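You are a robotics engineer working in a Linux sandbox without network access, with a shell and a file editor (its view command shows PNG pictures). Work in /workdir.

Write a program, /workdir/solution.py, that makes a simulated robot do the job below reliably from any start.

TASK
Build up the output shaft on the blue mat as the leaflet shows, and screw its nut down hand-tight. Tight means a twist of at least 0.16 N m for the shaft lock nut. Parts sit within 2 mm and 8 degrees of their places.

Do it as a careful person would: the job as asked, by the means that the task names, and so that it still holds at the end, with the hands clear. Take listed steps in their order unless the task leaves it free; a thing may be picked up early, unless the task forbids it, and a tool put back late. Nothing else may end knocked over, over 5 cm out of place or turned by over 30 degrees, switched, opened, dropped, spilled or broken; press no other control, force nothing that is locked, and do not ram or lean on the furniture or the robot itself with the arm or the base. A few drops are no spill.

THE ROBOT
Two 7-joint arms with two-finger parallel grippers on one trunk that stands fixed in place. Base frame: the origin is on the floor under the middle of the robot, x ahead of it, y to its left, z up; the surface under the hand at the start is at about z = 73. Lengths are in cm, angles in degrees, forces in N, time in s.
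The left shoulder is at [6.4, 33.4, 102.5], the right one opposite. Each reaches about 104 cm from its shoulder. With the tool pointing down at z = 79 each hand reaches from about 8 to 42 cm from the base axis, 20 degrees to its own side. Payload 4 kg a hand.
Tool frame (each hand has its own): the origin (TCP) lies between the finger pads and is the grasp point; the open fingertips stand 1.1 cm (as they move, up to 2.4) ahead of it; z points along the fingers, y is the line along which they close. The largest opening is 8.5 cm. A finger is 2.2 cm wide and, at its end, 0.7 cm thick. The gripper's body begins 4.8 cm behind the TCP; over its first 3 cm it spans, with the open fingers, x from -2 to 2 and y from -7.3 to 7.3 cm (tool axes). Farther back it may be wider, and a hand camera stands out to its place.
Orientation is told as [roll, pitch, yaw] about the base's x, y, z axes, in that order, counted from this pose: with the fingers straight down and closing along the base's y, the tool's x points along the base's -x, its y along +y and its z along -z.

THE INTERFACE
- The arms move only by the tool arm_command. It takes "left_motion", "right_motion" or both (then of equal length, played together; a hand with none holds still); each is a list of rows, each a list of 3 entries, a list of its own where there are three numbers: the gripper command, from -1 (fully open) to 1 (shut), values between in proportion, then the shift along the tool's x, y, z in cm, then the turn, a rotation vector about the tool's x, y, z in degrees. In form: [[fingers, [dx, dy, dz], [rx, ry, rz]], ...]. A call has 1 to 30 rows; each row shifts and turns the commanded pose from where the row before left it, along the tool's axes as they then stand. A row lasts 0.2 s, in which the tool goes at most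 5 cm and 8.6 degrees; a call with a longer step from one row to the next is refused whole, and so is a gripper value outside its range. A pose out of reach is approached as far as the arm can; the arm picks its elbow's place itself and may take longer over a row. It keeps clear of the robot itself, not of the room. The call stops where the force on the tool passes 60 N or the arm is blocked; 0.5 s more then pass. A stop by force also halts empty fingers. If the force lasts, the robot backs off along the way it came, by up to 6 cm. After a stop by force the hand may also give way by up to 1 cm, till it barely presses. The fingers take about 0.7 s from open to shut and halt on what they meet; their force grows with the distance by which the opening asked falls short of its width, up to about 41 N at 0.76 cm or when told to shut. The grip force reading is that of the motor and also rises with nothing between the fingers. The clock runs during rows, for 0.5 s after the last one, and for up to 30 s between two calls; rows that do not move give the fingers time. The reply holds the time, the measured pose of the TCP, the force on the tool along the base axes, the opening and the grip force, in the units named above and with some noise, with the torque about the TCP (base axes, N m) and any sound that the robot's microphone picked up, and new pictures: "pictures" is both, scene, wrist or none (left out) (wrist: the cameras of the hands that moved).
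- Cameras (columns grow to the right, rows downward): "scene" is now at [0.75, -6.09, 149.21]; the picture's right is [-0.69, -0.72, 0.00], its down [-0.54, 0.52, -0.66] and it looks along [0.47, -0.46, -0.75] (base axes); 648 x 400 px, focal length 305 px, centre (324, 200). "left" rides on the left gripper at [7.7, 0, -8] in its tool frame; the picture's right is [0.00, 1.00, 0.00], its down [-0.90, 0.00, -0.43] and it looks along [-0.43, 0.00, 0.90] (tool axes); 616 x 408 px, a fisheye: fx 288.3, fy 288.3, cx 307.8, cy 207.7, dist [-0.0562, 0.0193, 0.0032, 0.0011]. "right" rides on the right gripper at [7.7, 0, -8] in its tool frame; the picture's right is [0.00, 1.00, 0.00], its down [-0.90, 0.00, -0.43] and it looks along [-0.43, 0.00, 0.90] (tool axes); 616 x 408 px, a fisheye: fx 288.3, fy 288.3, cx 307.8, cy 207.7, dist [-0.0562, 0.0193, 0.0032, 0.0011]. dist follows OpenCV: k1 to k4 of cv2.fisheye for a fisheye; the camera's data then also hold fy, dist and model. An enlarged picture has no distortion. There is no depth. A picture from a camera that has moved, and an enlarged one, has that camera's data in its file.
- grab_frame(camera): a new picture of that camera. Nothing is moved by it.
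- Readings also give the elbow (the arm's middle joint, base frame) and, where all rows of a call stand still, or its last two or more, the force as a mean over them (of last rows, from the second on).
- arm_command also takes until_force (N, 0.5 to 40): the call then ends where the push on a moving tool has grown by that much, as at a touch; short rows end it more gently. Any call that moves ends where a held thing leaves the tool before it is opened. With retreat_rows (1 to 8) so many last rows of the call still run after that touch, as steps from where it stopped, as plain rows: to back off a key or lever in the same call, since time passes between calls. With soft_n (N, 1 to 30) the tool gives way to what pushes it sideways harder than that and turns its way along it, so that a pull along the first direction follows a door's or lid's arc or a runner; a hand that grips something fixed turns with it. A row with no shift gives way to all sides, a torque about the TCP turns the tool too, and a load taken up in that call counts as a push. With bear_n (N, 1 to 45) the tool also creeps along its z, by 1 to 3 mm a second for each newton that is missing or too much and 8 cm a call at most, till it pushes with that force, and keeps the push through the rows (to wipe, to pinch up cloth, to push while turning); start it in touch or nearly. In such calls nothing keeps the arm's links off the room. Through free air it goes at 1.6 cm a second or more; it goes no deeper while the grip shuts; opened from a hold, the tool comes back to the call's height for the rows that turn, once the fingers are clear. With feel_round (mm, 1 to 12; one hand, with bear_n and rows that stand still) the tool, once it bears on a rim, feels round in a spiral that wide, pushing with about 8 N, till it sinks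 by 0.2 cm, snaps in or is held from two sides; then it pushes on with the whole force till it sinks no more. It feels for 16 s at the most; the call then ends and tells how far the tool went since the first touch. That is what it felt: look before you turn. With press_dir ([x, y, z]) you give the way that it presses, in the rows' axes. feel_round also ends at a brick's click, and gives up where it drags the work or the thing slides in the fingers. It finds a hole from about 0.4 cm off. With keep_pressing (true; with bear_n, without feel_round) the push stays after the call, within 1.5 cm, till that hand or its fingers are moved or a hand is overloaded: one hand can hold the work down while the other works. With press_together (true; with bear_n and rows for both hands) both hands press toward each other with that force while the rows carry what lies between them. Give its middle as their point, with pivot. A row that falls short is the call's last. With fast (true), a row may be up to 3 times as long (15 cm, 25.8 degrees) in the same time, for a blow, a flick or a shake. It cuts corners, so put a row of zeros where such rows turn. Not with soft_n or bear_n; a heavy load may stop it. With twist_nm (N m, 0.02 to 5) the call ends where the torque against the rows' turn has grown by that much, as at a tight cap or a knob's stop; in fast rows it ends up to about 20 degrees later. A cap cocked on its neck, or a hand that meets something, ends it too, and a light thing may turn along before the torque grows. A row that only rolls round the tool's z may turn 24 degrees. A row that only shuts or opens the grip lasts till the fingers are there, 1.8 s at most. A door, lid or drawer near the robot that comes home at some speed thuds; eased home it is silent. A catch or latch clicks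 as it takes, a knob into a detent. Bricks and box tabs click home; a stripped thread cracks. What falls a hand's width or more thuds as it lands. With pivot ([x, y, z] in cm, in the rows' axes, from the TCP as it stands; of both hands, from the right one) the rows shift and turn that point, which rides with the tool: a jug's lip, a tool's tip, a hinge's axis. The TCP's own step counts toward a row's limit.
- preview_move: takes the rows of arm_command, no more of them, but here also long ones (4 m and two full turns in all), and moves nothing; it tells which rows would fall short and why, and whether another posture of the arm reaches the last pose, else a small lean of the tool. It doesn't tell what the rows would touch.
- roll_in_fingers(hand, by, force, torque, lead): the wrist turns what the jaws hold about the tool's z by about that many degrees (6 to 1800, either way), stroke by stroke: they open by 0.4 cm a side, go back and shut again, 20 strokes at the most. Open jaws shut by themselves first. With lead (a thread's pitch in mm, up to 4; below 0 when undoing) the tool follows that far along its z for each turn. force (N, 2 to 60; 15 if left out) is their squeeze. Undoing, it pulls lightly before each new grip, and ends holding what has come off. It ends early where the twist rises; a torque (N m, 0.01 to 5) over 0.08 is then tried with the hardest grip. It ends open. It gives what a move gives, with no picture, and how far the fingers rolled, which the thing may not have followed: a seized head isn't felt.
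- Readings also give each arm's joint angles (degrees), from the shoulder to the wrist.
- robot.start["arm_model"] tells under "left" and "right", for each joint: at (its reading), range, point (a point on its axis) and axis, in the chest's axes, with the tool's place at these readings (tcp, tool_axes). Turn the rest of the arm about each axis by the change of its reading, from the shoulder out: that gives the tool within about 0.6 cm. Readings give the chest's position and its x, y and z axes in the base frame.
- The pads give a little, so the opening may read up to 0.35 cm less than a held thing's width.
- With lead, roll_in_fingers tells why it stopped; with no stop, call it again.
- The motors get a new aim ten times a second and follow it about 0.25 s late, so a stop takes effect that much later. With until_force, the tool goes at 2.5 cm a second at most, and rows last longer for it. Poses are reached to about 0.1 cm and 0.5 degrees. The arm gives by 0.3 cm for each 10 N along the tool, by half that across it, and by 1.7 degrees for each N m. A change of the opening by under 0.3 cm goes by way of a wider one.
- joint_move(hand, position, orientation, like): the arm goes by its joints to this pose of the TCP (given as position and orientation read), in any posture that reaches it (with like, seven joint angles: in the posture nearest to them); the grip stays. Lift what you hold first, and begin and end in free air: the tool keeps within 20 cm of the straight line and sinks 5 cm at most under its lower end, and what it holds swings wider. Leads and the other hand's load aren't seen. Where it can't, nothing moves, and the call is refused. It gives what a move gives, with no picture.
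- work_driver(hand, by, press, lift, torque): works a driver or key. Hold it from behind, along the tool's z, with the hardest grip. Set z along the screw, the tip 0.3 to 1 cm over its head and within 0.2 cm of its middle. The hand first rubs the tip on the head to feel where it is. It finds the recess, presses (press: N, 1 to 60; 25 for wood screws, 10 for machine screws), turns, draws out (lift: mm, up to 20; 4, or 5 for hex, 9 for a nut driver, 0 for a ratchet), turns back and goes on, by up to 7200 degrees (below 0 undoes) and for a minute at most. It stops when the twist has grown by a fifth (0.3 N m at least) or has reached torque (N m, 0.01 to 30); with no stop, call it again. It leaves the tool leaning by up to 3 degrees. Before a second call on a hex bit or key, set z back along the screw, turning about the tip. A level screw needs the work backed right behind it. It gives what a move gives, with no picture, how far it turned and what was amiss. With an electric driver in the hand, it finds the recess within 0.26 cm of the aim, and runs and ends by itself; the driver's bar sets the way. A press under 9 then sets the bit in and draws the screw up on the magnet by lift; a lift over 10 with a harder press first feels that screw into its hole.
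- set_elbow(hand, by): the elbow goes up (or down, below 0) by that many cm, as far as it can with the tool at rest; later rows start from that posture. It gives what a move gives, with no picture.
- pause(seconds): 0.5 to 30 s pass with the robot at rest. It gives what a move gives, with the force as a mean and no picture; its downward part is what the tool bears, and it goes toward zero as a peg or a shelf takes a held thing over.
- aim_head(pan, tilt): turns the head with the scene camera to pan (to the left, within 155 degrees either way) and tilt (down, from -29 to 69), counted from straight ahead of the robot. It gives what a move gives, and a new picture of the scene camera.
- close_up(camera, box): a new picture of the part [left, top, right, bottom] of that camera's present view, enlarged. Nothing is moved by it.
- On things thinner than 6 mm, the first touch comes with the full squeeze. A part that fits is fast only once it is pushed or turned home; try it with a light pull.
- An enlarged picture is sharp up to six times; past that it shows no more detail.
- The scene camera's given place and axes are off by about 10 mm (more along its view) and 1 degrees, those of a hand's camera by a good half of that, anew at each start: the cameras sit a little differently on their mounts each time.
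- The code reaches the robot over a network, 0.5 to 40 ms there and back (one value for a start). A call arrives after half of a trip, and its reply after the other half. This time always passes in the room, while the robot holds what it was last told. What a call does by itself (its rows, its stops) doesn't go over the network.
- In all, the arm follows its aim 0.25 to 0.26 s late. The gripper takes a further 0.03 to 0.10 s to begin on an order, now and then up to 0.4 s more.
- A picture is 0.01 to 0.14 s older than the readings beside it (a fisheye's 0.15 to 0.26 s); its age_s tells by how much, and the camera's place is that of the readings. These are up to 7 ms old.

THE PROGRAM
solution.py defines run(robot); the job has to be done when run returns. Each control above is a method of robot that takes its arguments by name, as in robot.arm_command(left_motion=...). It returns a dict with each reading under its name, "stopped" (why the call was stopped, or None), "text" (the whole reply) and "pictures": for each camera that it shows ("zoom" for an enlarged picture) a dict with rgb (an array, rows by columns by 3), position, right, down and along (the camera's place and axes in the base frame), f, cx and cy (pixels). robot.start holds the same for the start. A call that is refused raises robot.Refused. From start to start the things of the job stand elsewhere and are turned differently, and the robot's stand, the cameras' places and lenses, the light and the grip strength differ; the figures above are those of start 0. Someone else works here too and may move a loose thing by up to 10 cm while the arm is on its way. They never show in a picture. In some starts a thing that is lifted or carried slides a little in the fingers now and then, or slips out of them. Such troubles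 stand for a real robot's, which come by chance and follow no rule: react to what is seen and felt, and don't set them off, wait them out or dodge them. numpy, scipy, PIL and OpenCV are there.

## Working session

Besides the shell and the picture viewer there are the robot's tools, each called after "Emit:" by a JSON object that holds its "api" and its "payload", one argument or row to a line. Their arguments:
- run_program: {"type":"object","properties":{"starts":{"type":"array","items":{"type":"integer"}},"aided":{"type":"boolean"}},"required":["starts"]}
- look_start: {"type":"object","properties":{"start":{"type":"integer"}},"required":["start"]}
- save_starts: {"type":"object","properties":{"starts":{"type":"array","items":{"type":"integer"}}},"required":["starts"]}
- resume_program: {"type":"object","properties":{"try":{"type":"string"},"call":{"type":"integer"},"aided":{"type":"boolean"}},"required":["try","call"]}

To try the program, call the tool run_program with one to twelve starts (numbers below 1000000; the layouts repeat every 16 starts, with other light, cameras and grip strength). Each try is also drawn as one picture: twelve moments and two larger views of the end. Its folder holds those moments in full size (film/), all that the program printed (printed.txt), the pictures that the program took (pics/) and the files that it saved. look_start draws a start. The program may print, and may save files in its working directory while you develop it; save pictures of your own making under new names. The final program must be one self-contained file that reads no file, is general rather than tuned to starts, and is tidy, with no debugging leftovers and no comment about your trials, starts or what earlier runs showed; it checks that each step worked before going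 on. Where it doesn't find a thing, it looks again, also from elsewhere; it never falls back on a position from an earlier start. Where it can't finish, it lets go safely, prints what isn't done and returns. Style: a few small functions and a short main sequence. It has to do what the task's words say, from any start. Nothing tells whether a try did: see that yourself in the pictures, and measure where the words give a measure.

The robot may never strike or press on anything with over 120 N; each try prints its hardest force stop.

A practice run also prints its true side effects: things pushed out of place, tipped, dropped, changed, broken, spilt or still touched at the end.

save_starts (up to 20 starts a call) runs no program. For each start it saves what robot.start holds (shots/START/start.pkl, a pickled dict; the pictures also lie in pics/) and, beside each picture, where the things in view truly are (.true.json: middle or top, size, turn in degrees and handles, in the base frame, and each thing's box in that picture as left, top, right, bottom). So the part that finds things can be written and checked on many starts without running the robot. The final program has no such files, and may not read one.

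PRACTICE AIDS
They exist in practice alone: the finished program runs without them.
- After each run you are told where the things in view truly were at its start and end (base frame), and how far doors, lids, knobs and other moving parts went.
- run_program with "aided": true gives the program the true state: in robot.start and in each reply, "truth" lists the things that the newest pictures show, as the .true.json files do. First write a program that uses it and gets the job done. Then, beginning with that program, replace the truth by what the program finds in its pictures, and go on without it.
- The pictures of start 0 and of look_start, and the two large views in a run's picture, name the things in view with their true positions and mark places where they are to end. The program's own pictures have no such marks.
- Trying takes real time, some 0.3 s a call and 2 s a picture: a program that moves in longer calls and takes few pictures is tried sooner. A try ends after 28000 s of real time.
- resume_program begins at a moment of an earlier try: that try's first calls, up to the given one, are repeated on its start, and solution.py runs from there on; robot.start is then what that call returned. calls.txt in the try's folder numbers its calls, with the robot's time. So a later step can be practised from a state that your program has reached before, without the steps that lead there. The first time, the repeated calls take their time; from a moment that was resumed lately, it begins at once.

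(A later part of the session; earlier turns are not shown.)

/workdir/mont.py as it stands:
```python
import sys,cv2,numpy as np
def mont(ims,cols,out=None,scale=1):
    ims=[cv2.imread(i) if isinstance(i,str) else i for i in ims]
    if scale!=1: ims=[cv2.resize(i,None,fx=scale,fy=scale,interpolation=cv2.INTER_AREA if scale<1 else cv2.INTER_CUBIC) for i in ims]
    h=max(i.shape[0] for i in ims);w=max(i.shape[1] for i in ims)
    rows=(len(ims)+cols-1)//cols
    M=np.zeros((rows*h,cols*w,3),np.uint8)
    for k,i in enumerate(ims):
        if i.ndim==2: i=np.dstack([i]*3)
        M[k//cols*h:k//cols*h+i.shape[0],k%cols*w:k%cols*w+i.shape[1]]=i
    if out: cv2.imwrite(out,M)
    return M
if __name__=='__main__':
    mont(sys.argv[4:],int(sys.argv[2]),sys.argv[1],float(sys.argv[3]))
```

Emit:
{"api": "run_program", "payload": {
  "starts": [2,3,6,7],
  "aided": true
}}

```text
start 2: the program ran to its end; ended at 465 s after 316 calls; force stops 0; side effects: os gear green is still touched; picture: runs/021_start2/film.png
truly, at the start (base frame, cm): shaft bearing cone middle [58.6, -39.8, 73.8], turned -161.0 degrees; bronze thrust ring middle [25.8, -74.0, 73.4], turned -146.0 degrees; needle cage middle [60.5, -19.1, 74.1], turned 40.0 degrees; red-marked gear middle [39.7, -41.2, 74.1], turned 168.0 degrees; brass synchro ring middle [22.5, -57.9, 73.4], turned 10.0 degrees; dark synchro hub middle [52.0, -25.1, 73.8], turned 163.0 degrees; grooved shift sleeve middle [37.3, -57.9, 73.8], turned 118.0 degrees; needle cage middle [36.4, -72.7, 74.1], turned -171.0 degrees; brass synchro ring middle [70.6, -34.7, 73.4], turned -148.0 degrees; blue-marked gear middle [31.1, -50.0, 74.1], turned 14.0 degrees; wide black distance ring middle [66.5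, -43.1, 73.4], turned 39.0 degrees; green-marked gear middle [30.2, -64.6, 73.7], turned -25.0 degrees; bright distance collar middle [33.3, -81.2, 73.5], turned 158.0 degrees; yellow-marked gear middle [46.4, -30.1, 73.7], turned -44.0 degrees; white-marked gear middle [62.7, -30.5, 73.7], turned 39.0 degrees; shaft bearing cone middle [44.9, -64.4, 73.8], turned 119.0 degrees
truly, at the end (base frame, cm): shaft bearing cone middle [47.7, -50.6, 77.8], turned 174.0 degrees; bronze thrust ring middle [47.7, -50.6, 79.1], turned -101.0 degrees; needle cage middle [47.8, -50.5, 80.6], turned -5.0 degrees; red-marked gear middle [47.8, -50.5, 80.6], turned -176.0 degrees; brass synchro ring middle [47.8, -50.6, 83.7], turned -1.0 degrees; dark synchro hub middle [47.8, -50.5, 82.5], turned 165.0 degrees; grooved shift sleeve middle [47.8, -50.5, 82.5], turned 118.0 degrees; needle cage middle [47.8, -50.5, 84.4], turned -153.0 degrees; brass synchro ring middle [47.8, -50.6, 81.3], turned 157.0 degrees; blue-marked gear middle [47.8, -50.6, 84.4], turned -9.0 degrees; wide black distance ring middle [47.8, -50.5, 85.9], turned 49.0 degrees; green-marked gear middle [47.7, -50.6, 96.8], turned -15.0 degrees; bright distance collar middle [33.3, -81.2, 73.5], turned 158.0 degrees; yellow-marked gear middle [46.4, -30.1, 73.7], turned -44.0 degrees; white-marked gear middle [62.7, -30.5, 73.7], turned 39.0 degrees; shaft bearing cone middle [44.9, -64.4, 73.8], turned 119.0 degrees
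[-69, 50, -16, 91, -37, 74, 138]  
   #300 447.5 arm_cr  p [44.75, -55.88, 106.08] F [0.3, 0.0, -0.6] T [0.03, 0.0, 0.02] gap 5.09 q [-70, 35, -18, 81, -38, 91, 122]  
PICK green-marked gear [ 30.16 -64.51  73.01] right 50 [-100.   37.  -31.   81.  -28.   97.  124.] clear 2.3
   #301 449.7 jointr  p [29.46, -65.36, 105.99] F [0.5, 0.1, 0.2] T [-0.03, 0.0, 0.0] gap 5.09 q [-100, 38, -31, 80, -27, 97, 124]  
   #302 451.4 arm_cr  p [29.38, -65.37, 79.01] F [-0.5, -0.3, -0.5] T [0.03, 0.03, -0.03] gap 6.29 q [-97, 64, -26, 89, -20, 69, 141]  
   #303 452.2 jointr  p [29.46, -65.27, 79.25] F [0.0, 0.7, 0.4] T [0.03, 0.01, -0.02] gap 6.29 q [-97, 63, -26, 89, -20, 69, 141]  
  HOVER [ 30.19 -64.59  73.01] shift [ 0.03 -0.08  0.  ] [(2.22, 'bright d'), (3.45, 'green-ma')] [('green-marked gear', [30.2, -64.6, 73.7], -25.0, 0)]
   #305 453.3 arm_cr  p [29.43, -65.46, 78.29] F [0.7, 0.2, -0.1] T [-0.03, 0.02, -0.01] gap 6.29 q [-97, 64, -25, 89, -20, 68, 141]  
   #306 455.0 arm_cr {'until_force': 6} p [29.47, -65.41, 75.4] F [0.5, -0.3, 0.3] T [0.01, -0.01, 0.04] gap 6.29 q [-97, 68, -25, 88, -19, 66, 142]  
   #307 455.8 jointr  p [29.47, -65.42, 75.27] F [0.6, 0.6, 0.6] T [-0.03, 0.01, 0.01] gap 6.29 q [-97, 68, -25, 88, -19, 66, 143]  
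   #308 457.1 arm_cr  p [29.48, -65.42, 75.28] F [0.1, -0.6, 0.6] T [-0.02, 0.03, -0.01] gap 4.9 q [-97, 68, -25, 88, -19, 66, 142]  
   #309 458.0 arm_cr  p [29.49, -65.28, 79.3] F [-0.2, 0.4, -1.3] T [-0.02, 0.05, 0.01] gap 4.9 q [-97, 63, -26, 89, -20, 69, 140]  
   #310 458.8 jointr  p [29.51, -65.46, 79.27] F [0.2, 0.9, -2.0] T [0.0, 0.01, 0.01] gap 4.9 q [-97, 63, -26, 89, -19, 69, 140]  
  INSPECT [ 30.19 -64.59  77.  ] shift [-0.03  0.03  0.  ] phase -25.0 mid z 77.70 [('green-marked gear', [30.2, -64.6, 77.7], -25.0, 0)]
   #312 460.7 arm_cr  p [29.42, -65.5, 106.18] F [0.8, 0.0, -1.9] T [-0.05, 0.01, -0.02] gap 4.9 q [-100, 39, -32, 79, -27, 97, 123]  
   #313 463.0 jointr  p [47.25, -51.45, 106.02] F [0.1, -0.5, -0.9] T [0.01, 0.0, 0.02] gap 4.9 q [-66, 32, -18, 87, -42, 86, 121]  
   #314 463.9 arm_cr  p [47.21, -51.53, 99.33] F [-0.1, 0.4, -1.0] T [-0.05, 0.04, 0.01] gap 4.9 q [-66, 38, -18, 92, -41, 79, 128]  
   #315 464.7 jointr  p [47.17, -51.47, 98.67] F [0.3, -0.1, -1.7] T [-0.01, 0.01, 0.02] gap 4.9 q [-66, 38, -18, 92, -41, 78, 129]  
  INSPECT [ 47.69 -50.5   96.4 ] shift [0. 0. 0.] phase -15.0 mid z 97.10 [('green-marked gear', [47.7, -50.6, 96.8], -15.0, 2)]
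the green-marked gear sits badly in the fingers

start 3: the program ran to its end; ended at 354 s after 239 calls; force stops 0; side effects: none; picture: runs/021_start3/film.png
truly, at the start (base frame, cm): shaft bearing cone middle [62.1, -33.7, 73.8], turned -163.0 degrees; bronze thrust ring middle [23.1, -69.6, 73.4], turned -175.0 degrees; needle cage middle [60.2, -19.7, 74.1], turned 8.0 degrees; red-marked gear middle [57.3, -41.1, 74.1], turned 133.0 degrees; brass synchro ring middle [26.2, -55.6, 73.4], turned -7.0 degrees; dark synchro hub middle [52.4, -25.3, 73.8], turned 161.0 degrees; grooved shift sleeve middle [38.2, -57.6, 73.8], turned 115.0 degrees; needle cage middle [37.2, -70.8, 74.1], turned -164.0 degrees; brass synchro ring middle [75.2, -34.0, 73.4], turned -171.0 degrees; blue-marked gear middle [36.8, -44.0, 74.1], turned 21.0 degrees; wide black distance ring middle [68.6, -38.7, 73.4], turned 50.0 degrees; green-marked gear middle [32.2, -65.3, 73.7], turned -6.0 degrees; bright distance collar middle [40.4, -81.1, 73.5], turned 125.0 degrees; yellow-marked gear middle [45.8, -39.2, 73.7], turned -42.0 degrees; white-marked gear middle [67.8, -26.6, 73.7], turned 5.0 degrees; shaft bearing cone middle [45.1, -64.2, 73.8], turned 96.0 degrees
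truly, at the end (base frame, cm): shaft bearing cone middle [47.7, -50.6, 77.8], turned 161.0 degrees; bronze thrust ring middle [23.1, -69.6, 73.4], turned -175.0 degrees; needle cage middle [47.7, -50.5, 80.6], turned -32.0 degrees; red-marked gear middle [47.7, -50.6, 80.6], turned 118.0 degrees; brass synchro ring middle [47.8, -50.6, 81.3], turned 26.0 degrees; dark synchro hub middle [47.7, -50.6, 82.5], turned 104.0 degrees; grooved shift sleeve middle [38.2, -57.6, 73.8], turned 115.0 degrees; needle cage middle [37.2, -70.8, 74.1], turned -164.0 degrees; brass synchro ring middle [75.2, -34.0, 73.4], turned -171.0 degrees; blue-marked gear middle [36.8, -44.0, 74.1], turned 21.0 degrees; wide black distance ring middle [68.6, -38.7, 73.4], turned 50.0 degrees; green-marked gear middle [32.2, -65.3, 73.7], turned -6.0 degrees; yellow-marked gear middle [45.8, -39.2, 73.7], turned -42.0 degrees; white-marked gear middle [67.8, -26.6, 73.7], turned 5.0 degrees; shaft bearing cone middle [45.1, -64.2, 73.8], turned 96.0 degrees; shaft lock nut middle [63.0, -47.7, 73.6], turned -13.0 degrees
 gear [ 36.6  -43.94  72.98] 4.41 
     black distance ring [ 68.23 -38.45  72.98] 2.52 
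     needle cage [ 37.12 -70.79  72.98] 2.64 
     lock nut [ 62.67 -47.48  72.98] 1.59 
     bright distance collar [ 40.45 -81.03  72.98] 1.68
PICK shift sleeve [ 38.05 -57.51  72.98] right 30 [-119.   30.  -62.  108.  -33.   62.  108.] clear 1.6
   #213 316.0 jointr  p [37.26, -57.96, 105.98] F [-0.6, 0.3, -0.2] T [0.01, 0.02, 0.0] gap 8.53 q [-118, 31, -60, 106, -32, 62, 108]  
   #214 318.5 arm_cr  p [37.04, -57.91, 79.1] F [-0.8, 0.1, -0.2] T [0.0, 0.02, 0.01] gap 7.03 q [-108, 66, -46, 117, -22, 28, 128]  
   #215 319.3 jointr  p [37.25, -58.04, 79.23] F [0.0, 0.1, 0.7] T [0.0, -0.02, 0.0] gap 7.03 q [-107, 66, -46, 116, -22, 28, 128]  
the shift sleeve is no longer where it was
   #217 321.5 arm_cr  p [37.23, -57.98, 106.03] F [0.2, 0.7, -0.1] T [-0.03, -0.01, 0.04] gap 7.03 q [-118, 31, -61, 106, -32, 62, 107]  
   #218 329.2 jointr  p [43.57, -46.48, 109.58] F [-0.1, 0.4, -0.9] T [-0.03, 0.05, -0.03] gap 7.03 q [-20, 4, -5, 94, 7, 72, -32]  
   #219 330.5 arm_cr  p [43.57, -46.49, 109.57] F [-0.1, 0.3, -0.7] T [-0.02, -0.01, 0.01] gap 8.52 q [-20, 4, -5, 94, 7, 72, -32]  
SURVEY 12 of 12 
     shift sleeve [ 38.03 -57.51  72.98] 3.11 
     green-marked gear [ 32.06 -65.31  72.98] 2.95 
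     brass synchro ring [ 74.79 -33.73  72.98] 1.99 
     bearing cone [ 44.98 -64.05  72.98] 2.62 
     yellow-marked gear [ 45.55 -39.12  72.98] 3.44 
     bronze thrust ring [ 22.98 -69.69  72.98] 3.01 
     white-marked gear [ 67.39 -26.46  72.98] 1.84 
     blue-marked gear [ 36.59 -43.96  72.98] 4.43 
     black distance ring [ 68.23 -38.47  72.98] 2.48 
     needle cage [ 37.13 -70.79  72.98] 2.63 
     lock nut [ 62.67 -47.48  72.98] 1.56 
     bright distance collar [ 40.46 -81.03  72.98] 1.66
PICK shift sleeve [ 38.03 -57.51  72.98] right 30 [-119.   30.  -62.  108.  -33.   62.  108.] clear 1.6
   #235 349.6 jointr  p [37.16, -57.99, 105.97] F [1.1, 0.1, 0.5] T [-0.03, 0.0, 0.02] gap 8.52 q [-118, 32, -60, 106, -32, 62, 108]  
   #236 351.3 arm_cr  p [37.12, -58.09, 79.1] F [0.4, -0.1, 1.0] T [-0.04, 0.01, -0.01] gap 7.06 q [-108, 67, -46, 116, -22, 29, 128]  
   #237 352.1 jointr  p [37.23, -58.0, 79.07] F [0.5, 1.0, 0.5] T [0.01, -0.02, 0.01] gap 7.06 q [-107, 66, -46, 116, -22, 28, 128]  
the shift sleeve is no longer where it was
   #239 354.4 arm_cr  p [37.24, -57.86, 106.13] F [0.6, 0.8, -0.2] T [0.03, 0.04, 0.02] gap 7.06 q [-118, 31, -61, 106, -32, 62, 107]

start 6: the program ran to its end; ended at 531 s after 328 calls; force stops 0; side effects: os gear red is still touched; picture: runs/021_start6/film.png
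truly, at the start (base frame, cm): shaft bearing cone middle [67.7, 19.2, 73.8], turned -141.0 degrees; bronze thrust ring middle [70.7, -33.3, 73.4], turned -78.0 degrees; needle cage middle [54.9, 28.5, 74.1], turned 60.0 degrees; red-marked gear middle [68.4, 10.6, 74.1], turned -164.0 degrees; brass synchro ring middle [61.8, -25.8, 73.4], turned 45.0 degrees; dark synchro hub middle [58.5, 21.6, 73.8], turned -142.0 degrees; grooved shift sleeve middle [66.5, -13.3, 73.8], turned 151.0 degrees; needle cage middle [78.1, -25.6, 74.1], turned -101.0 degrees; brass synchro ring middle [73.6, 26.9, 73.4], turned -102.0 degrees; blue-marked gear middle [56.2, -11.9, 74.1], turned 28.0 degrees; wide black distance ring middle [74.9, 20.3, 73.4], turned 94.0 degrees; green-marked gear middle [69.9, -24.7, 73.7], turned 16.0 degrees; bright distance collar middle [79.2, -35.0, 73.5], turned 164.0 degrees; yellow-marked gear middle [59.2, 9.0, 73.7], turned 32.0 degrees; white-marked gear middle [66.3, 27.6, 73.7], turned 52.0 degrees; shaft bearing cone middle [76.4, -16.2, 73.8], turned 148.0 degrees
truly, at the end (base frame, cm): shaft bearing cone middle [69.5, -2.0, 77.8], turned -150.0 degrees; bronze thrust ring middle [70.7, -33.3, 73.4], turned -78.0 degrees; needle cage middle [69.5, -2.0, 80.6], turned 24.0 degrees; red-marked gear middle [69.4, -2.1, 80.6], turned -177.0 degrees; brass synchro ring middle [61.8, -25.8, 73.4], turned 45.0 degrees; dark synchro hub middle [58.5, 21.6, 73.8], turned -142.0 degrees; grooved shift sleeve middle [66.5, -13.3, 73.8], turned 151.0 degrees; needle cage middle [79.5, -26.4, 74.1], turned -98.0 degrees; brass synchro ring middle [73.6, 26.9, 73.4], turned -102.0 degrees; blue-marked gear middle [56.2, -11.9, 74.1],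 turned 28.0 degrees; wide black distance ring middle [74.9, 20.3, 73.4], turned 94.0 degrees; green-marked gear middle [69.9, -24.7, 73.7], turned 16.0 degrees; bright distance collar middle [79.2, -35.0, 73.5], turned 164.0 degrees; yellow-marked gear middle [59.2, 9.0, 73.7], turned 32.0 degrees; white-marked gear middle [66.3, 27.6, 73.7], turned 52.0 degrees; shaft bearing cone middle [77.2, -27.1, 75.1], turned -141.0 degrees
] gap 5.99 q [51, 60, 8, 77, 69, 49, -124]  
  LOWERED [-0.01  0.05  7.66]
   #319 454.9 arm_cr {'until_force': 8} p [68.64, -1.5, 82.4] F [2.4, -2.0, -0.5] T [-0.06, -0.03, -0.01] gap 5.99 q [52, 61, 9, 77, 69, 49, -125] stopped in row 7 (right hand): the force on the tool changed by as much as was asked; the commanded pose now l 
  LOWERED [0.02 0.06 7.27]
   #320 472.0 arm_cr {'bear_n': 10} p [68.53, -1.6, 82.22] F [-0.7, -1.8, 3.8] T [0.0, -0.1, -0.04] gap 5.9 q [53, 61, 11, 76, 67, 48, -125]  
   #321 473.8 arm_cr {'until_force': 8} p [68.58, -1.52, 82.22] F [0.2, -0.2, 0.8] T [0.0, -0.04, 0.0] gap 5.9 q [52, 62, 10, 75, 66, 49, -124] stopped in row 6 (right hand): the force on the tool changed by as much as was asked; the commanded pose now l 
  LOWERED [-0.06  0.03  7.08]
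   #322 490.9 arm_cr {'bear_n': 10} p [68.68, -1.5, 82.15] F [-3.8, -1.1, 8.0] T [-0.04, 0.0, -0.04] gap 5.9 q [53, 62, 12, 73, 62, 50, -122]  
   #323 492.5 arm_cr {'until_force': 8} p [68.65, -1.54, 82.11] F [-0.6, -1.0, -0.6] T [0.02, 0.0, -0.01] gap 5.9 q [54, 62, 12, 74, 63, 49, -123] stopped in row 5 (right hand): the force on the tool changed by as much as was asked; the commanded pose now l 
  LOWERED [ 0.02 -0.    6.98]
   #324 498.8 arm_cr {'bear_n': 10} p [68.6, -1.58, 82.15] F [1.2, -0.5, -1.5] T [0.02, 0.01, -0.01] gap 5.9 q [54, 62, 13, 74, 62, 50, -123] stopped in row 3 (right hand): it sank and bears again, or is held from two sides; the commanded pose is now t 
   #325 500.4 arm_cr {'until_force': 8} p [68.65, -1.54, 82.15] F [0.7, 0.4, 0.1] T [0.05, -0.04, 0.06] gap 5.9 q [54, 62, 13, 74, 62, 50, -123] stopped in row 5 (right hand): the force on the tool changed by as much as was asked; the commanded pose now l 
  LOWERED [ 0.02 -0.01  7.02]
   #326 517.5 arm_cr {'bear_n': 10} p [68.59, -1.55, 82.13] F [1.5, -0.7, 6.3] T [-0.07, -0.09, 0.02] gap 5.9 q [55, 63, 14, 73, 60, 50, -123]  
   #327 519.1 arm_cr {'until_force': 8} p [68.58, -1.55, 82.14] F [2.9, 0.1, 0.4] T [-0.01, -0.07, 0.04] gap 5.9 q [55, 63, 15, 74, 60, 49, -123] stopped in row 6 (right hand): the force on the tool changed by as much as was asked; the commanded pose now l 
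  LOWERED [-0.04 -0.02  7.01]
   #328 531.3 arm_cr {'bear_n': 10} p [68.59, -1.58, 81.37] F [0.6, -0.5, 0.2] T [-0.02, -0.01, 0.0] gap 5.9 q [55, 64, 15, 72, 58, 50, -121] stopped in row 3 (right hand): it sank and bears again, or is held from two sides; the commanded pose is now t 
the red-marked gear does not go down to its seat

start 7: the program ran to its end; ended at 705 s after 476 calls; force stops 0; side effects: none; picture: runs/021_start7/film.png
truly, at the start (base frame, cm): shaft bearing cone middle [60.8, 11.2, 73.8], turned -140.0 degrees; bronze thrust ring middle [69.4, -37.2, 73.4], turned -89.0 degrees; needle cage middle [59.8, 22.7, 74.1], turned 51.0 degrees; red-marked gear middle [58.0, 0.1, 74.1], turned 162.0 degrees; brass synchro ring middle [60.3, -22.2, 73.4], turned 34.0 degrees; dark synchro hub middle [69.9, 10.6, 73.8], turned -169.0 degrees; grooved shift sleeve middle [68.2, -13.4, 73.8], turned 157.0 degrees; needle cage middle [83.8, -22.7, 74.1], turned -128.0 degrees; brass synchro ring middle [76.9, 29.1, 73.4], turned -123.0 degrees; blue-marked gear middle [57.8, -11.8, 74.1], turned 27.0 degrees; wide black distance ring middle [77.6, 18.3, 73.4], turned 68.0 degrees; green-marked gear middle [69.2, -22.8, 73.7], turned 33.0 degrees; bright distance collar middle [76.4, -28.3, 73.5], turned -179.0 degrees; yellow-marked gear middle [53.7, 11.6, 73.7], turned 3.0 degrees; white-marked gear middle [67.0, 28.0, 73.7], turned 61.0 degrees; shaft bearing cone middle [76.5, -14.0, 73.8], turned 110.0 degrees
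truly, at the end (base frame, cm): shaft bearing cone middle [69.5, -2.0, 77.8], turned -159.0 degrees; bronze thrust ring middle [69.4, -37.2, 73.4], turned -89.0 degrees; red-marked gear middle [69.6, -2.0, 80.6], turned 165.0 degrees; dark synchro hub middle [69.5, -2.0, 82.5], turned -150.0 degrees; grooved shift sleeve middle [69.5, -2.0, 82.5], turned 159.0 degrees; needle cage middle [69.5, -2.0, 84.4], turned -101.0 degrees; blue-marked gear middle [69.5, -1.9, 84.4], turned 45.0 degrees; wide black distance ring middle [69.5, -2.0, 85.9], turned 51.0 degrees; green-marked gear middle [69.5, -2.0, 87.0], turned 90.0 degrees; bright distance collar middle [69.5, -2.0, 88.3], turned -148.0 degrees; yellow-marked gear middle [69.5, -2.0, 89.5], turned -30.0 degrees; white-marked gear middle [67.0, 28.0, 73.7], turned 61.0 degrees; shaft bearing cone middle [76.5, -14.0, 73.8], turned 110.0 degrees; shaft lock nut middle [76.9, 8.8, 73.6], turned 16.0 degrees; folded blue work t-shirt middle [48.7, 59.1, 75.9], turned -89.0 degrees; output shaft leaflet middle [92.5, 6.4, 86.3], turned -89.0 degrees
 [0.01, 0.02, 0.01] gap 5.33 q [20, 75, -42, 67, -52, -7, 98]  
the white-marked gear is no longer where it was
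   #448 665.1 arm_cr  p [66.24, 27.03, 105.86] F [0.7, -0.2, -0.7] T [0.02, 0.0, 0.0] gap 5.33 q [42, 46, 8, 58, -49, 31, 54]  
   #449 670.1 jointr  p [63.69, -1.94, 109.5] F [-0.5, 0.4, 0.2] T [0.01, 0.03, -0.04] gap 5.33 q [32, 44, 3, 33, 4, 93, -30]  
   #450 671.5 arm_cr  p [63.68, -1.94, 109.54] F [-0.4, 0.8, 0.0] T [0.02, -0.05, -0.03] gap 8.54 q [32, 44, 3, 33, 4, 93, -30]  
SURVEY 4 of 4 
     bearing cone [ 76.41 -13.95  73.  ] 2.60 
     white-marked gear [66.93 28.07 73.  ] 1.71 
     lock nut [76.84  8.84 73.  ] 1.44 
     bronze thrust ring [ 69.42 -37.22  73.  ] 3.11
PICK white-marked gear [66.93 28.07 73.  ] right 30 [ 46.  47. -13.  58.  54.  33. -56.] clear 4.5
   #458 679.9 jointr  p [65.86, 27.52, 105.96] F [-0.3, -0.3, 0.0] T [0.01, 0.0, -0.05] gap 8.54 q [47, 47, -11, 57, 52, 32, -55]  
   #459 681.8 arm_cr  p [65.98, 27.61, 79.38] F [-0.8, -0.9, 0.1] T [0.06, -0.03, 0.01] gap 5.31 q [70, 72, 42, 68, 58, -6, -103]  
   #460 682.9 jointr  p [65.9, 27.49, 79.27] F [-0.9, 0.3, -0.7] T [0.0, 0.0, 0.0] gap 5.31 q [70, 72, 41, 69, 53, -6, -98]  
the white-marked gear is no longer where it was
   #462 685.0 arm_cr  p [65.82, 27.57, 105.76] F [0.1, 0.1, -1.8] T [0.03, -0.09, 0.0] gap 5.31 q [47, 48, -11, 57, 52, 32, -55]  
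   #463 688.8 jointr  p [63.71, -1.92, 109.61] F [0.0, 0.0, -0.2] T [-0.01, 0.02, 0.0] gap 5.31 q [31, 44, 0, 33, 6, 93, -30]  
   #464 690.2 arm_cr  p [63.71, -1.92, 109.6] F [-0.7, -0.8, -0.2] T [0.02, 0.01, 0.01] gap 8.53 q [31, 44, 0, 33, 6, 93, -30]  
SURVEY 4 of 4 
     bearing cone [ 76.36 -13.97  73.  ] 2.55 
     white-marked gear [66.91 28.05 73.  ] 1.82 
     lock nut [76.8   8.81 73.  ] 1.39 
     bronze thrust ring [ 69.37 -37.25  73.  ] 3.03
PICK white-marked gear [66.91 28.05 73.  ] right 30 [ 46.  47. -13.  58.  54.  32. -56.] clear 4.5
   #472 698.8 jointr  p [65.78, 27.46, 105.95] F [0.4, -0.2, 0.6] T [0.03, -0.03, 0.01] gap 8.53 q [47, 47, -11, 57, 52, 32, -55]  
   #473 700.5 arm_cr  p [65.84, 27.5, 79.63] F [-0.8, 0.8, 0.6] T [-0.08, 0.1, -0.03] gap 5.31 q [71, 72, 43, 69, 57, -7, -103]  
   #474 701.6 jointr  p [65.85, 27.43, 79.3] F [0.1, -0.3, 0.8] T [0.02, 0.02, 0.01] gap 5.31 q [70, 72, 41, 69, 54, -6, -98]  
the white-marked gear is no longer where it was
   #476 704.5 arm_cr  p [65.72, 27.62, 105.85] F [-0.5, -1.0, 0.5] T [-0.04, 0.02, -0.02] gap 5.31 q [47, 47, -11, 57, 52, 32, -55]
```

```bash
cd /workdir; python3 mont.py v/a.png 4 0.6 $(ls runs/021_start2/pics/*zoom.png | tail -3) $(ls runs/021_start3/pics/*zoom.png | tail -1) $(ls runs/021_start7/pics/*zoom.png | tail -1) $(ls runs/021_start6/pics/*zoom.png | tail -3); for s in 2 3 7; do echo == $s; grep -v '^   #\|^     \|END\|FIT\|LOWERED' runs/021_start$s/printed.txt | cut -c1-200 | head -62; done
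```

```text
== 2
BENCH [ 48.34 -51.51  73.  ] -44.999999999999964 (array([ 56.65, -62.52,  73.5 ]), np.float64(21.425335469952394), np.float64(-44.999999999999964)) (np.float64(-35.426050276925714), np.float64(35.5321
  FELT 95.6111621652804
SURVEY 18 of 18 
PICK bearing cone [ 58.51 -39.68  73.01] right 290 [  46.   32.   36.   92.   42.   63. -106.] clear 2.0
  HOVER [ 58.56 -39.74  73.01] shift [ 0.05 -0.06  0.  ] [(1.1, 'bronze t'), (2.64, 'bearing ')] [('shaft bearing cone', [58.6, -39.8, 73.8], -161.0, 0)]
  INSPECT [ 58.6  -39.71  77.11] shift [-0.02 -0.02  0.  ] phase -10.0 mid z 77.96 [('shaft bearing cone', [58.6, -39.8, 77.9], -161.0, 0)]
  INSPECT [ 47.69 -50.53  96.43] shift [-0.02  0.02  0.  ] phase 25.0 mid z 97.28 [('shaft bearing cone', [47.7, -50.6, 97.3], 174.0, 0)]
PICK bronze thrust ring [ 25.74 -73.85  73.01] right 200 [ -20.   40.   29.   75.   31.   94. -118.] clear 0.9
  HOVER [ 25.84 -73.86  73.01] shift [ 0.1  -0.02  0.  ] [(1.34, 'bearing '), (3.71, 'bronze t')] [('bronze thrust ring', [25.8, -74.0, 73.4], -146.0, 0)]
  INSPECT [ 25.77 -73.89  77.  ] shift [-0.06 -0.02  0.  ] phase 20.0 mid z 77.40 [('bronze thrust ring', [25.8, -73.9, 77.4], -146.0, 0)]
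  INSPECT [ 47.81 -50.51  96.39] shift [0.06 0.05 0.  ] phase 5.0 mid z 96.79 [('bronze thrust ring', [47.8, -50.5, 96.7], -101.0, 4)]
PICK needle cage [ 60.46 -18.89  73.01] right 310 [  53.   34.   17.   84.   49.   71. -109.] clear 1.6
  HOVER [ 60.47 -19.05  73.01] shift [ 0.02 -0.16  0.  ] [(-0.11, 'lock nut'), (2.38, 'needle c')] [('needle cage', [60.5, -19.1, 74.1], 40.0, 0)]
  INSPECT [ 60.56 -19.16  77.08] shift [ 0.03 -0.02  0.  ] phase 10.0 mid z 78.18 [('needle cage', [60.5, -19.2, 78.2], 40.0, 0)]
  INSPECT [ 47.7  -50.48  96.43] shift [-0.03  0.03  0.  ] phase 25.0 mid z 97.53 [('needle cage', [47.7, -50.5, 97.5], -4.0, 0)]
PICK red-marked gear [ 39.63 -41.01  73.01] right 260 [  63.   32.   57.  101.   26.   79. -116.] clear 2.1
  HOVER [ 39.81 -40.94  73.01] shift [0.18 0.06 0.  ] [(0.41, 'bearing '), (2.12, 'red-mark')] [('red-marked gear', [39.7, -41.2, 74.1], 168.0, 0)]
  INSPECT [ 39.71 -41.03  76.99] shift [-0.06 -0.14  0.  ] phase 20.0 mid z 78.09 [('red-marked gear', [39.7, -41.1, 78.1], 168.0, 0)]
  INSPECT [ 47.83 -50.53  96.43] shift [ 0.05 -0.02  0.  ] phase -25.0 mid z 97.53 [('red-marked gear', [47.8, -50.6, 97.5], -177.0, 0)]
PICK brass synchro ring [ 70.57 -34.55  73.01] right 310 [  22.   33.   -0.   83.   63.   61. -103.] clear 1.8
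  HOVER [ 70.63 -34.61  73.01] shift [ 0.06 -0.06  0.  ] [(0.0, 'green-ma'), (2.72, 'brass sy')] [('brass synchro ring', [70.6, -34.7, 73.4], -148.0, 0)]
  INSPECT [ 70.77 -34.65  77.02] shift [0.06 0.03 0.  ] phase 10.0 mid z 77.42 [('brass synchro ring', [70.8, -34.7, 77.4], -148.0, 0)]
  INSPECT [ 47.71 -50.51  96.48] shift [-0.05  0.    0.  ] phase 15.0 mid z 96.88 [('brass synchro ring', [47.7, -50.6, 96.9], 157.0, 0)]
PICK dark synchro hub [ 52.01 -24.86  73.01] right 280 [  48.   37.   16.   77.   39.   93. -121.] clear 2.2
  HOVER [ 52.04 -25.02  73.01] shift [ 0.03 -0.16  0.  ] [(-0.86, 'lock nut'), (1.18, 'dark syn')] [('dark synchro hub', [52.0, -25.1, 73.8], 163.0, 0)]
  INSPECT [ 52.05 -25.06  77.01] shift [0.03 0.   0.  ] phase -17.5 mid z 77.81 [('dark synchro hub', [52.0, -25.1, 77.8], 163.0, 0)]
  INSPECT [ 47.79 -50.56  96.47] shift [0. 0. 0.] phase -14.7 mid z 97.27 [('dark synchro hub', [47.8, -50.6, 97.3], 165.0, 0)]
PICK shift sleeve [ 37.3  -57.75  73.01] right 70 [-88.  43. -43.  76. -20.  98. 119.] clear 1.7
  HOVER [ 37.25 -57.91  73.01] shift [-0.05 -0.16  0.  ] [(-0.21, 'dark syn'), (2.27, 'shift sl')] [('grooved shift sleeve', [37.3, -57.9, 73.8], 118.0, 0)]
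  INSPECT [ 37.29 -57.85  77.09] shift [0.06 0.06 0.  ] phase 10.0 mid z 77.89 [('grooved shift sleeve', [37.3, -57.9, 77.9], 118.0, 0)]
  INSPECT [ 47.8  -50.52  96.38] shift [-0.02  0.    0.  ] phase 10.0 mid z 97.18 [('grooved shift sleeve', [47.8, -50.6, 97.1], 118.0, 0)]
PICK needle cage [ 36.33 -72.61  73.01] right 20 [-105.   34.  -34.   88.  -38.   73.  110.] clear 1.9
  HOVER [ 36.37 -72.68  73.01] shift [ 0.03 -0.06  0.  ] [(0.29, 'lock nut'), (2.57, 'needle c')] [('needle cage', [36.4, -72.7, 74.1], -171.0, 0)]
  INSPECT [ 36.47 -72.67  77.03] shift [ 0.03 -0.02  0.  ] phase 20.0 mid z 78.13 [('needle cage', [36.5, -72.7, 78.1], -171.0, 0)]
  INSPECT [ 47.77 -50.53  96.44] shift [0.06 0.   0.  ] phase -20.0 mid z 97.54 [('needle cage', [47.7, -50.6, 97.6], -151.0, 0)]
PICK brass synchro ring [ 22.5  -57.75  73.01] right 50 [-124.   34.  -53.   96.  -19.   93.  124.] clear 1.7
  HOVER [ 22.51 -57.83  73.01] shift [ 0.02 -0.08  0.  ] [(-0.07, 'green-ma'), (2.37, 'brass sy')] [('brass synchro ring', [22.5, -57.9, 73.4], 10.0, 0)]
  INSPECT [ 22.45 -57.75  76.98] shift [0.   0.03 0.  ] phase -10.0 mid z 77.38 [('brass synchro ring', [22.5, -57.8, 77.4], 10.0, 0)]
  INSPECT [ 47.68 -50.5   96.41] shift [-0.03  0.02  0.  ] phase -20.0 mid z 96.81 [('brass synchro ring', [47.7, -50.6, 96.8], 0.0, 0)]
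PICK blue-marked gear [ 31.05 -49.82  73.01] right 60 [-112.   32.  -58.  103.  -23.   85.  120.] clear 3.9
  HOVER [ 31.06 -49.8   73.01] shift [0.02 0.02 0.  ] [(0.28, 'lock nut'), (3.89, 'blue-mar')] [('blue-marked gear', [31.1, -50.0, 74.1], 14.0, 0)]
  INSPECT [ 31.02 -49.79  76.95] shift [-0.03 -0.02  0.  ] phase 0.0 mid z 78.05 [('blue-marked gear', [31.0, -49.9, 78.1], 14.0, 0)]
  INSPECT [ 47.66 -50.53  96.36] shift [-0.11 -0.05  0.  ] phase -20.0 mid z 97.46 [('blue-marked gear', [47.7, -50.6, 97.4], -9.0, 0)]
PICK black distance ring [ 66.53 -42.91  73.01] right 50 [-35.  35.  -0.  79. -59.  72. 108.] clear 1.5
  HOVER [ 66.53 -42.94  73.01] shift [ 0.   -0.03  0.  ] [(1.09, 'dark syn'), (2.76, 'black di')] [('wide black distance ring', [66.5, -43.1, 73.4], 39.0, 0)]
  INSPECT [ 66.5  -42.9   76.99] shift [-0.02  0.03  0.  ] phase -10.0 mid z 77.39 [('wide black distance ring', [66.5, -43.0, 77.4], 39.0, 0)]
  INSPECT [ 47.73 -50.53  96.47] shift [ 0.   -0.03  0.  ] phase 0.0 mid z 96.87 [('wide black distance ring', [47.7, -50.6, 96.8], 49.0, 0)]
PICK green-marked gear [ 30.16 -64.51  73.01] right 50 [-100.   37.  -31.   81.  -28.   97.  124.] clear 2.3
  HOVER [ 30.19 -64.59  73.01] shift [ 0.03 -0.08  0.  ] [(2.22, 'bright d'), (3.45, 'green-ma')] [('green-marked gear', [30.2, -64.6, 73.7], -25.0, 0)]
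  INSPECT [ 30.19 -64.59  77.  ] shift [-0.03  0.03  0.  ] phase -25.0 mid z 77.70 [('green-marked gear', [30.2, -64.6, 77.7], -25.0, 0)]
  INSPECT [ 47.69 -50.5   96.4 ] shift [0. 0. 0.] phase -15.0 mid z 97.10 [('green-marked gear', [47.7, -50.6, 96.8], -15.0, 2)]
the green-marked gear sits badly in the fingers
== 3
BENCH [ 48.1  -50.63  73.  ] -44.99999999999998 (array([ 61.36, -56.55,  73.5 ]), np.float64(21.69367581995234), np.float64(-43.99999999999998)) (np.float64(-35.691208306635055), np.float64(36.1154853
  FELT 95.58353437334334
SURVEY 18 of 18 
PICK bearing cone [ 61.65 -33.58  72.98] right 300 [  50.   33.   35.   90.   43.   60. -103.] clear 1.9
  HOVER [ 62.   -33.59  72.98] shift [ 0.35 -0.02  0.  ] [(0.69, 'needle c'), (1.98, 'bearing ')] [('shaft bearing cone', [62.1, -33.7, 73.8], -163.0, 0)]
  INSPECT [ 62.   -33.68  76.99] shift [-0.03 -0.03  0.  ] phase 0.0 mid z 77.84 [('shaft bearing cone', [62.0, -33.8, 77.8], -164.0, 0)]
  INSPECT [ 47.75 -50.7   96.34] shift [ 0.   -0.11  0.  ] phase 25.0 mid z 97.19 [('shaft bearing cone', [47.7, -50.7, 97.2], 161.0, 0)]
PICK bronze thrust ring [ 15.67 -64.04  72.98] right 180 [ -10.   37.   50.   91.   19.   94. -122.] clear 2.1
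  HOVER [ 15.75 -63.96  72.98] shift [0.08 0.08 0.  ] [(0.78, 'yellow-m'), (2.93, 'bronze t')] []
  INSPECT [ 15.78 -64.05  76.93] shift [ 0.06 -0.06  0.  ] phase 0.0 mid z 77.33 []
  INSPECT [ 47.66 -50.59  96.37] shift [-0.05  0.02  0.  ] phase 5.0 mid z 96.77 []
PICK needle cage [ 59.7  -19.61  72.98] right 310 [  54.   32.   17.   86.   50.   70. -110.] clear 2.8
  HOVER [ 60.1  -19.69  72.98] shift [ 0.4  -0.08  0.  ] [(0.07, 'bright d'), (2.36, 'needle c')] [('needle cage', [60.2, -19.7, 74.1], 8.0, 0)]
  INSPECT [ 60.07 -19.69  77.01] shift [-0.02 -0.03  0.  ] phase 10.0 mid z 78.11 [('needle cage', [60.1, -19.7, 78.1], 8.0, 0)]
  INSPECT [ 47.75 -50.65  96.4 ] shift [ 0.03 -0.05  0.  ] phase -30.0 mid z 97.50 [('needle cage', [47.8, -50.6, 97.5], -32.0, 0)]
PICK red-marked gear [ 56.96 -40.93  72.98] right 290 [ 55.  35.  53.  96.  34.  55. -99.] clear 2.4
  HOVER [ 57.26 -41.05  72.98] shift [ 0.3  -0.13  0.  ] [(0.43, 'bearing '), (1.78, 'red-mark')] [('red-marked gear', [57.3, -41.1, 74.1], 133.0, 0)]
  INSPECT [ 57.34 -41.05  76.95] shift [0.02 0.02 0.  ] phase -10.0 mid z 78.05 [('red-marked gear', [57.3, -41.0, 78.1], 133.0, 0)]
  INSPECT [ 47.74 -50.65  96.34] shift [0. 0. 0.] phase -25.0 mid z 97.44 [('red-marked gear', [47.7, -50.6, 97.5], 118.0, 0)]
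PICK brass synchro ring [ 26.07 -55.67  72.98] right 240 [  54.   26.   72.  117.   31.   70. -115.] clear 1.7
  HOVER [ 26.16 -55.67  72.98] shift [0.1 0.  0. ] [(0.08, 'black di'), (2.03, 'brass sy')] [('brass synchro ring', [26.2, -55.6, 73.4], -7.0, 0)]
  INSPECT [ 26.15 -55.72  76.95] shift [ 0.05 -0.1   0.  ] phase -0.0 mid z 77.35 [('brass synchro ring', [26.2, -55.7, 77.4], -8.0, 0)]
  INSPECT [ 47.7  -50.51  96.35] shift [-0.03  0.05  0.  ] phase -25.0 mid z 96.75 [('brass synchro ring', [47.7, -50.5, 96.8], 27.0, 0)]
PICK dark synchro hub [ 51.97 -25.24  72.98] right 290 [  62.   34.   34.   87.   36.   79. -113.] clear 9.6
  HOVER [ 52.32 -25.35  72.98] shift [ 0.35 -0.11  0.  ] [(-0.78, 'lock nut'), (1.41, 'dark syn')] [('dark synchro hub', [52.4, -25.3, 73.8], 161.0, 0)]
  INSPECT [ 52.33 -25.27  76.99] shift [-0.03  0.    0.  ] phase -19.2 mid z 77.79 [('dark synchro hub', [52.4, -25.3, 77.8], 161.0, 0)]
  INSPECT [ 47.76 -50.66  96.37] shift [ 0.03 -0.06  0.  ] phase -14.1 mid z 97.17 [('dark synchro hub', [47.8, -50.6, 97.2], 105.0, 0)]
PICK shift sleeve [ 38.01 -57.51  72.98] right 30 [-119.   30.  -62.  108.  -33.   62.  108.] clear 1.6
the shift sleeve is no longer where it was
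SURVEY 12 of 12 
PICK shift sleeve [ 38.05 -57.51  72.98] right 30 [-119.   30.  -62.  108.  -33.   62.  108.] clear 1.6
the shift sleeve is no longer where it was
SURVEY 12 of 12 
PICK shift sleeve [ 38.03 -57.51  72.98] right 30 [-119.   30.  -62.  108.  -33.   62.  108.] clear 1.6
the shift sleeve is no longer where it was
== 7
the base plate is not in view: looking from elsewhere
the base plate is not in view: looking from elsewhere
the base plate is not in view: looking from elsewhere
the base plate is not in view: looking from elsewhere
BENCH [69.4 -1.4 73. ] 8.881784197001252e-16 (array([82.5 ,  6.92, 73.5 ]), np.float64(21.228311982108384), np.float64(1.0000000000000009)) (np.float64(-34.79999895095825), np.float64(34.9500010490417
  FELT 95.59879482267863
SURVEY 18 of 18 
PICK bearing cone [60.76 11.22 73.  ] right 0 [ 57.  35.  -0.  80.  64.  50. -95.] clear 1.8
  HOVER [60.84 11.22 73.  ] shift [0.08 0.   0.  ] [(0.73, 'bronze t'), (2.74, 'bearing ')] [('shaft bearing cone', [60.8, 11.2, 73.8], -140.0, 0)]
  INSPECT [60.79 11.25 76.98] shift [-0.05  0.02  0.  ] phase 0.0 mid z 77.83 [('shaft bearing cone', [60.8, 11.2, 77.8], -140.0, 0)]
  INSPECT [69.53 -2.01 96.39] shift [0.   0.02 0.  ] phase -20.0 mid z 97.24 [('shaft bearing cone', [69.5, -2.1, 97.3], -159.0, 0)]
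PICK bronze thrust ring [ 56.19 -34.7   73.  ] right 280 [  38.   35.   16.   82.   44.   83. -116.] clear 3.5
  HOVER [ 56.32 -34.62  73.  ] shift [0.13 0.08 0.  ] [(1.41, 'bearing '), (3.68, 'bronze t')] []
  INSPECT [ 56.35 -34.65  77.01] shift [ 0.06 -0.03  0.  ] phase -20.0 mid z 77.41 []
  INSPECT [69.64 -1.91 96.43] shift [ 0.13 -0.06  0.  ] phase 30.0 mid z 96.83 []
PICK needle cage [59.67 22.8  73.  ] right 10 [ 62.  42.   0.  66.  59.  49. -84.] clear 4.2
  HOVER [59.79 22.78 73.  ] shift [ 0.11 -0.02  0.  ] [(-0.11, 'bright d'), (2.38, 'needle c')] [('needle cage', [59.8, 22.7, 74.1], 51.0, 0)]
  INSPECT [59.83 22.85 77.02] shift [0.02 0.   0.  ] phase 10.0 mid z 78.12 [('needle cage', [59.8, 22.8, 78.1], 51.0, 0)]
  INSPECT [69.53 -1.89 96.4 ] shift [0.   0.02 0.  ] phase -20.0 mid z 97.50 [('needle cage', [69.5, -1.9, 97.5], 21.0, 0)]
PICK red-marked gear [57.97  0.09 73.  ] right 340 [  68.   33.   17.   85.   53.   58. -102.] clear 2.8
  HOVER [58.03  0.09 73.  ] shift [0.06 0.   0.  ] [(0.34, 'bearing '), (2.57, 'red-mark')] [('red-marked gear', [58.0, 0.1, 74.1], 162.0, 0)]
  INSPECT [58.05  0.14 77.  ] shift [0.03 0.08 0.  ] phase -20.0 mid z 78.10 [('red-marked gear', [58.0, 0.1, 78.1], 163.0, 0)]
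  INSPECT [69.49 -1.87 96.42] shift [0. 0. 0.] phase -25.0 mid z 97.52 []
the red-marked gear is not in the fingers
SURVEY 15 of 15 
PICK red-marked gear [58.76  1.86 73.  ] right 340 [  57.   34.   -0.   81.   61.   66. -105.] clear 2.0
  HOVER [58.8   1.91 73.  ] shift [0.03 0.05 0.  ] [(0.2, 'bearing '), (1.95, 'red-mark')] [('red-marked gear', [58.8, 1.8, 74.1], 163.0, 0)]
  INSPECT [58.88  1.95 76.94] shift [0.11 0.11 0.  ] phase -20.0 mid z 78.04 [('red-marked gear', [58.9, 1.9, 78.0], 164.0, 0)]
  INSPECT [69.53 -1.93 96.41] shift [ 0.   -0.02  0.  ] phase -20.0 mid z 97.51 [('red-marked gear', [69.5, -2.0, 97.5], 164.0, 0)]
PICK brass synchro ring [ 60.19 -22.19  73.  ] right 310 [  61.   33.   35.   89.   42.   62. -103.] clear 1.5
  HOVER [ 60.29 -22.06  73.  ] shift [0.1  0.13 0.  ] [(-0.47, 'dark syn'), (2.32, 'brass sy')] [('brass synchro ring', [60.3, -22.2, 73.4], 34.0, 0)]
  INSPECT [ 60.43 -22.06  76.97] shift [0.14 0.   0.  ] phase 10.0 mid z 77.37 [('brass synchro ring', [60.4, -22.1, 77.4], 34.0, 0)]
  INSPECT [69.49 -1.98 96.38] shift [0.03 0.02 0.  ] phase 25.0 mid z 96.78 [('brass synchro ring', [69.5, -2.1, 96.8], 49.0, 0)]
PICK dark synchro hub [69.79 10.62 73.  ] right 0 [ 50.  41.   0.  68.  60.  46. -84.] clear 2.2
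  HOVER [69.82 10.69 73.  ] shift [0.03 0.06 0.  ] [(-0.57, 'lock nut'), (1.42, 'dark syn')] [('dark synchro hub', [69.9, 10.6, 73.8], -169.0, 0)]
  INSPECT [69.92 10.79 77.  ] shift [0.06 0.06 0.  ] phase 12.4 mid z 77.80 [('dark synchro hub', [69.9, 10.7, 77.8], -169.0, 0)]
  INSPECT [69.51 -1.98 96.47] shift [0.   0.02 0.  ] phase 28.4 mid z 97.27 [('dark synchro hub', [69.5, -2.0, 97.2], -151.0, 0)]
PICK shift sleeve [ 68.12 -13.36  73.  ] right 70 [ -5.  36.  -0.  78. -61.  65. 103.] clear 1.6
  HOVER [ 68.22 -13.28  73.  ] shift [0.1  0.08 0.  ] [(-0.39, 'dark syn'), (3.3, 'shift sl')] [('grooved shift sleeve', [68.2, -13.4, 73.8], 157.0, 0)]
  INSPECT [ 68.21 -13.36  76.91] shift [-0.02 -0.08  0.  ] phase 10.0 mid z 77.71 [('grooved shift sleeve', [68.2, -13.4, 77.7], 157.0, 0)]
  INSPECT [69.55 -1.93 96.37] shift [-0.02  0.02  0.  ] phase 15.0 mid z 97.17 [('grooved shift sleeve', [69.5, -2.0, 97.2], 159.0, 0)]
PICK needle cage [ 83.71 -22.66  73.  ] right 40 [ -7.  42.  -0.  67. -59.  44.  81.] clear 1.8
  HOVER [ 83.79 -22.61  73.  ] shift [0.08 0.05 0.  ] [(0.01, 'lock nut'), (2.98, 'needle c')] [('needle cage', [83.8, -22.7, 74.1], -128.0, 0)]
  INSPECT [ 83.75 -22.62  77.05] shift [-0.03  0.    0.  ] phase -20.0 mid z 78.15 [('needle cage', [83.7, -22.7, 78.1], -128.0, 0)]
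  INSPECT [69.57 -1.99 96.38] shift [0.05 0.03 0.  ] phase 10.0 mid z 97.48 [('needle cage', [69.5, -2.1, 97.5], -98.0, 0)]
PICK brass synchro ring [76.84 29.16 73.  ] left 40 [ 22.  38.  -0.  75.  62.  55. -95.] clear 1.8
  HOVER [76.95 29.15 73.  ] shift [ 0.11 -0.02  0.  ] [(-0.51, 'black di'), (2.21, 'brass sy')] [('brass synchro ring', [76.9, 29.1, 73.4], -123.0, 0)]
  INSPECT [77.07 29.17 77.06] shift [0.06 0.03 0.  ] phase -20.0 mid z 77.46 [('brass synchro ring', [77.0, 29.2, 77.5], -123.0, 0)]
  INSPECT [69.53 -1.96 96.44] shift [-0.02  0.03  0.  ] phase 5.0 mid z 96.84 [('brass synchro ring', [69.5, -1.9, 96.8], -157.0, 0)]
PICK blue-marked gear [ 57.74 -11.81  73.  ] left 0 [ 60.  34.   0.  82.  65.  52. -98.] clear 6.7
  HOVER [ 57.93 -11.77  73.  ] shift [0.19 0.03 0.  ] [(-0.04, 'dark syn'), (3.42, 'blue-mar')] [('blue-marked gear', [57.8, -11.8, 74.1], 27.0, 0)]
  INSPECT [ 57.92 -11.7   76.93] shift [-0.02  0.06  0.  ] phase 0.0 mid z 78.03 [('blue-marked gear', [57.8, -11.7, 78.0], 28.0, 0)]
  INSPECT [69.57 -2.03 96.39] shift [-0.02 -0.02  0.  ] phase 15.0 mid z 97.49 [('blue-marked gear', [69.5, -2.0, 97.5], 43.0, 0)]
PICK black distance ring [77.55 18.36 73.  ] left 30 [ 30.  39.  -0.  72.  61.  54. -92.] clear 2.3
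  HOVER [77.74 18.31 73.  ] shift [ 0.19 -0.05  0.  ] [(0.88, 'dark syn'), (2.48, 'black di')] [('wide black distance ring', [77.6, 18.3, 73.4], 68.0, 0)]
  INSPECT [77.8  18.28 77.01] shift [ 0.   -0.05  0.  ] phase -30.0 mid z 77.41 [('wide black distance ring', [77.7, 18.3, 77.4], 68.0, 0)]
  INSPECT [69.59 -1.79 96.36] shift [0.05 0.1  0.  ] phase 10.0 mid z 96.76 [('wide black distance ring', [69.5, -1.9, 96.8], 48.0, 0)]
PICK green-marked gear [ 69.1  -22.76  73.  ] left 330 [ 34.  45. -27.  65.  67.  32. -61.] clear 4.9
  HOVER [ 69.28 -22.64  73.  ] shift [0.18 0.11 0.  ] [(2.05, 'bright d'), (2.9, 'green-ma')] [('green-marked gear', [69.2, -22.8, 73.7], 33.0, 0)]
  INSPECT [ 69.26 -22.52  76.99] shift [0.   0.05 0.  ] phase -27.0 mid z 77.69 [('green-marked gear', [69.2, -22.6, 77.7], 33.0, 0)]
  INSPECT [69.64 -2.04 96.41] shift [ 0.08 -0.1   0.  ] phase -29.7 mid z 97.11 [('green-marked gear', [69.6, -2.0, 97.1], 90.0, 0)]
PICK bright distance collar [ 76.37 -28.31  73.  ] right 20 [ 19.  31.  38.  95. -89.  38.  93.] clear 3.5
```

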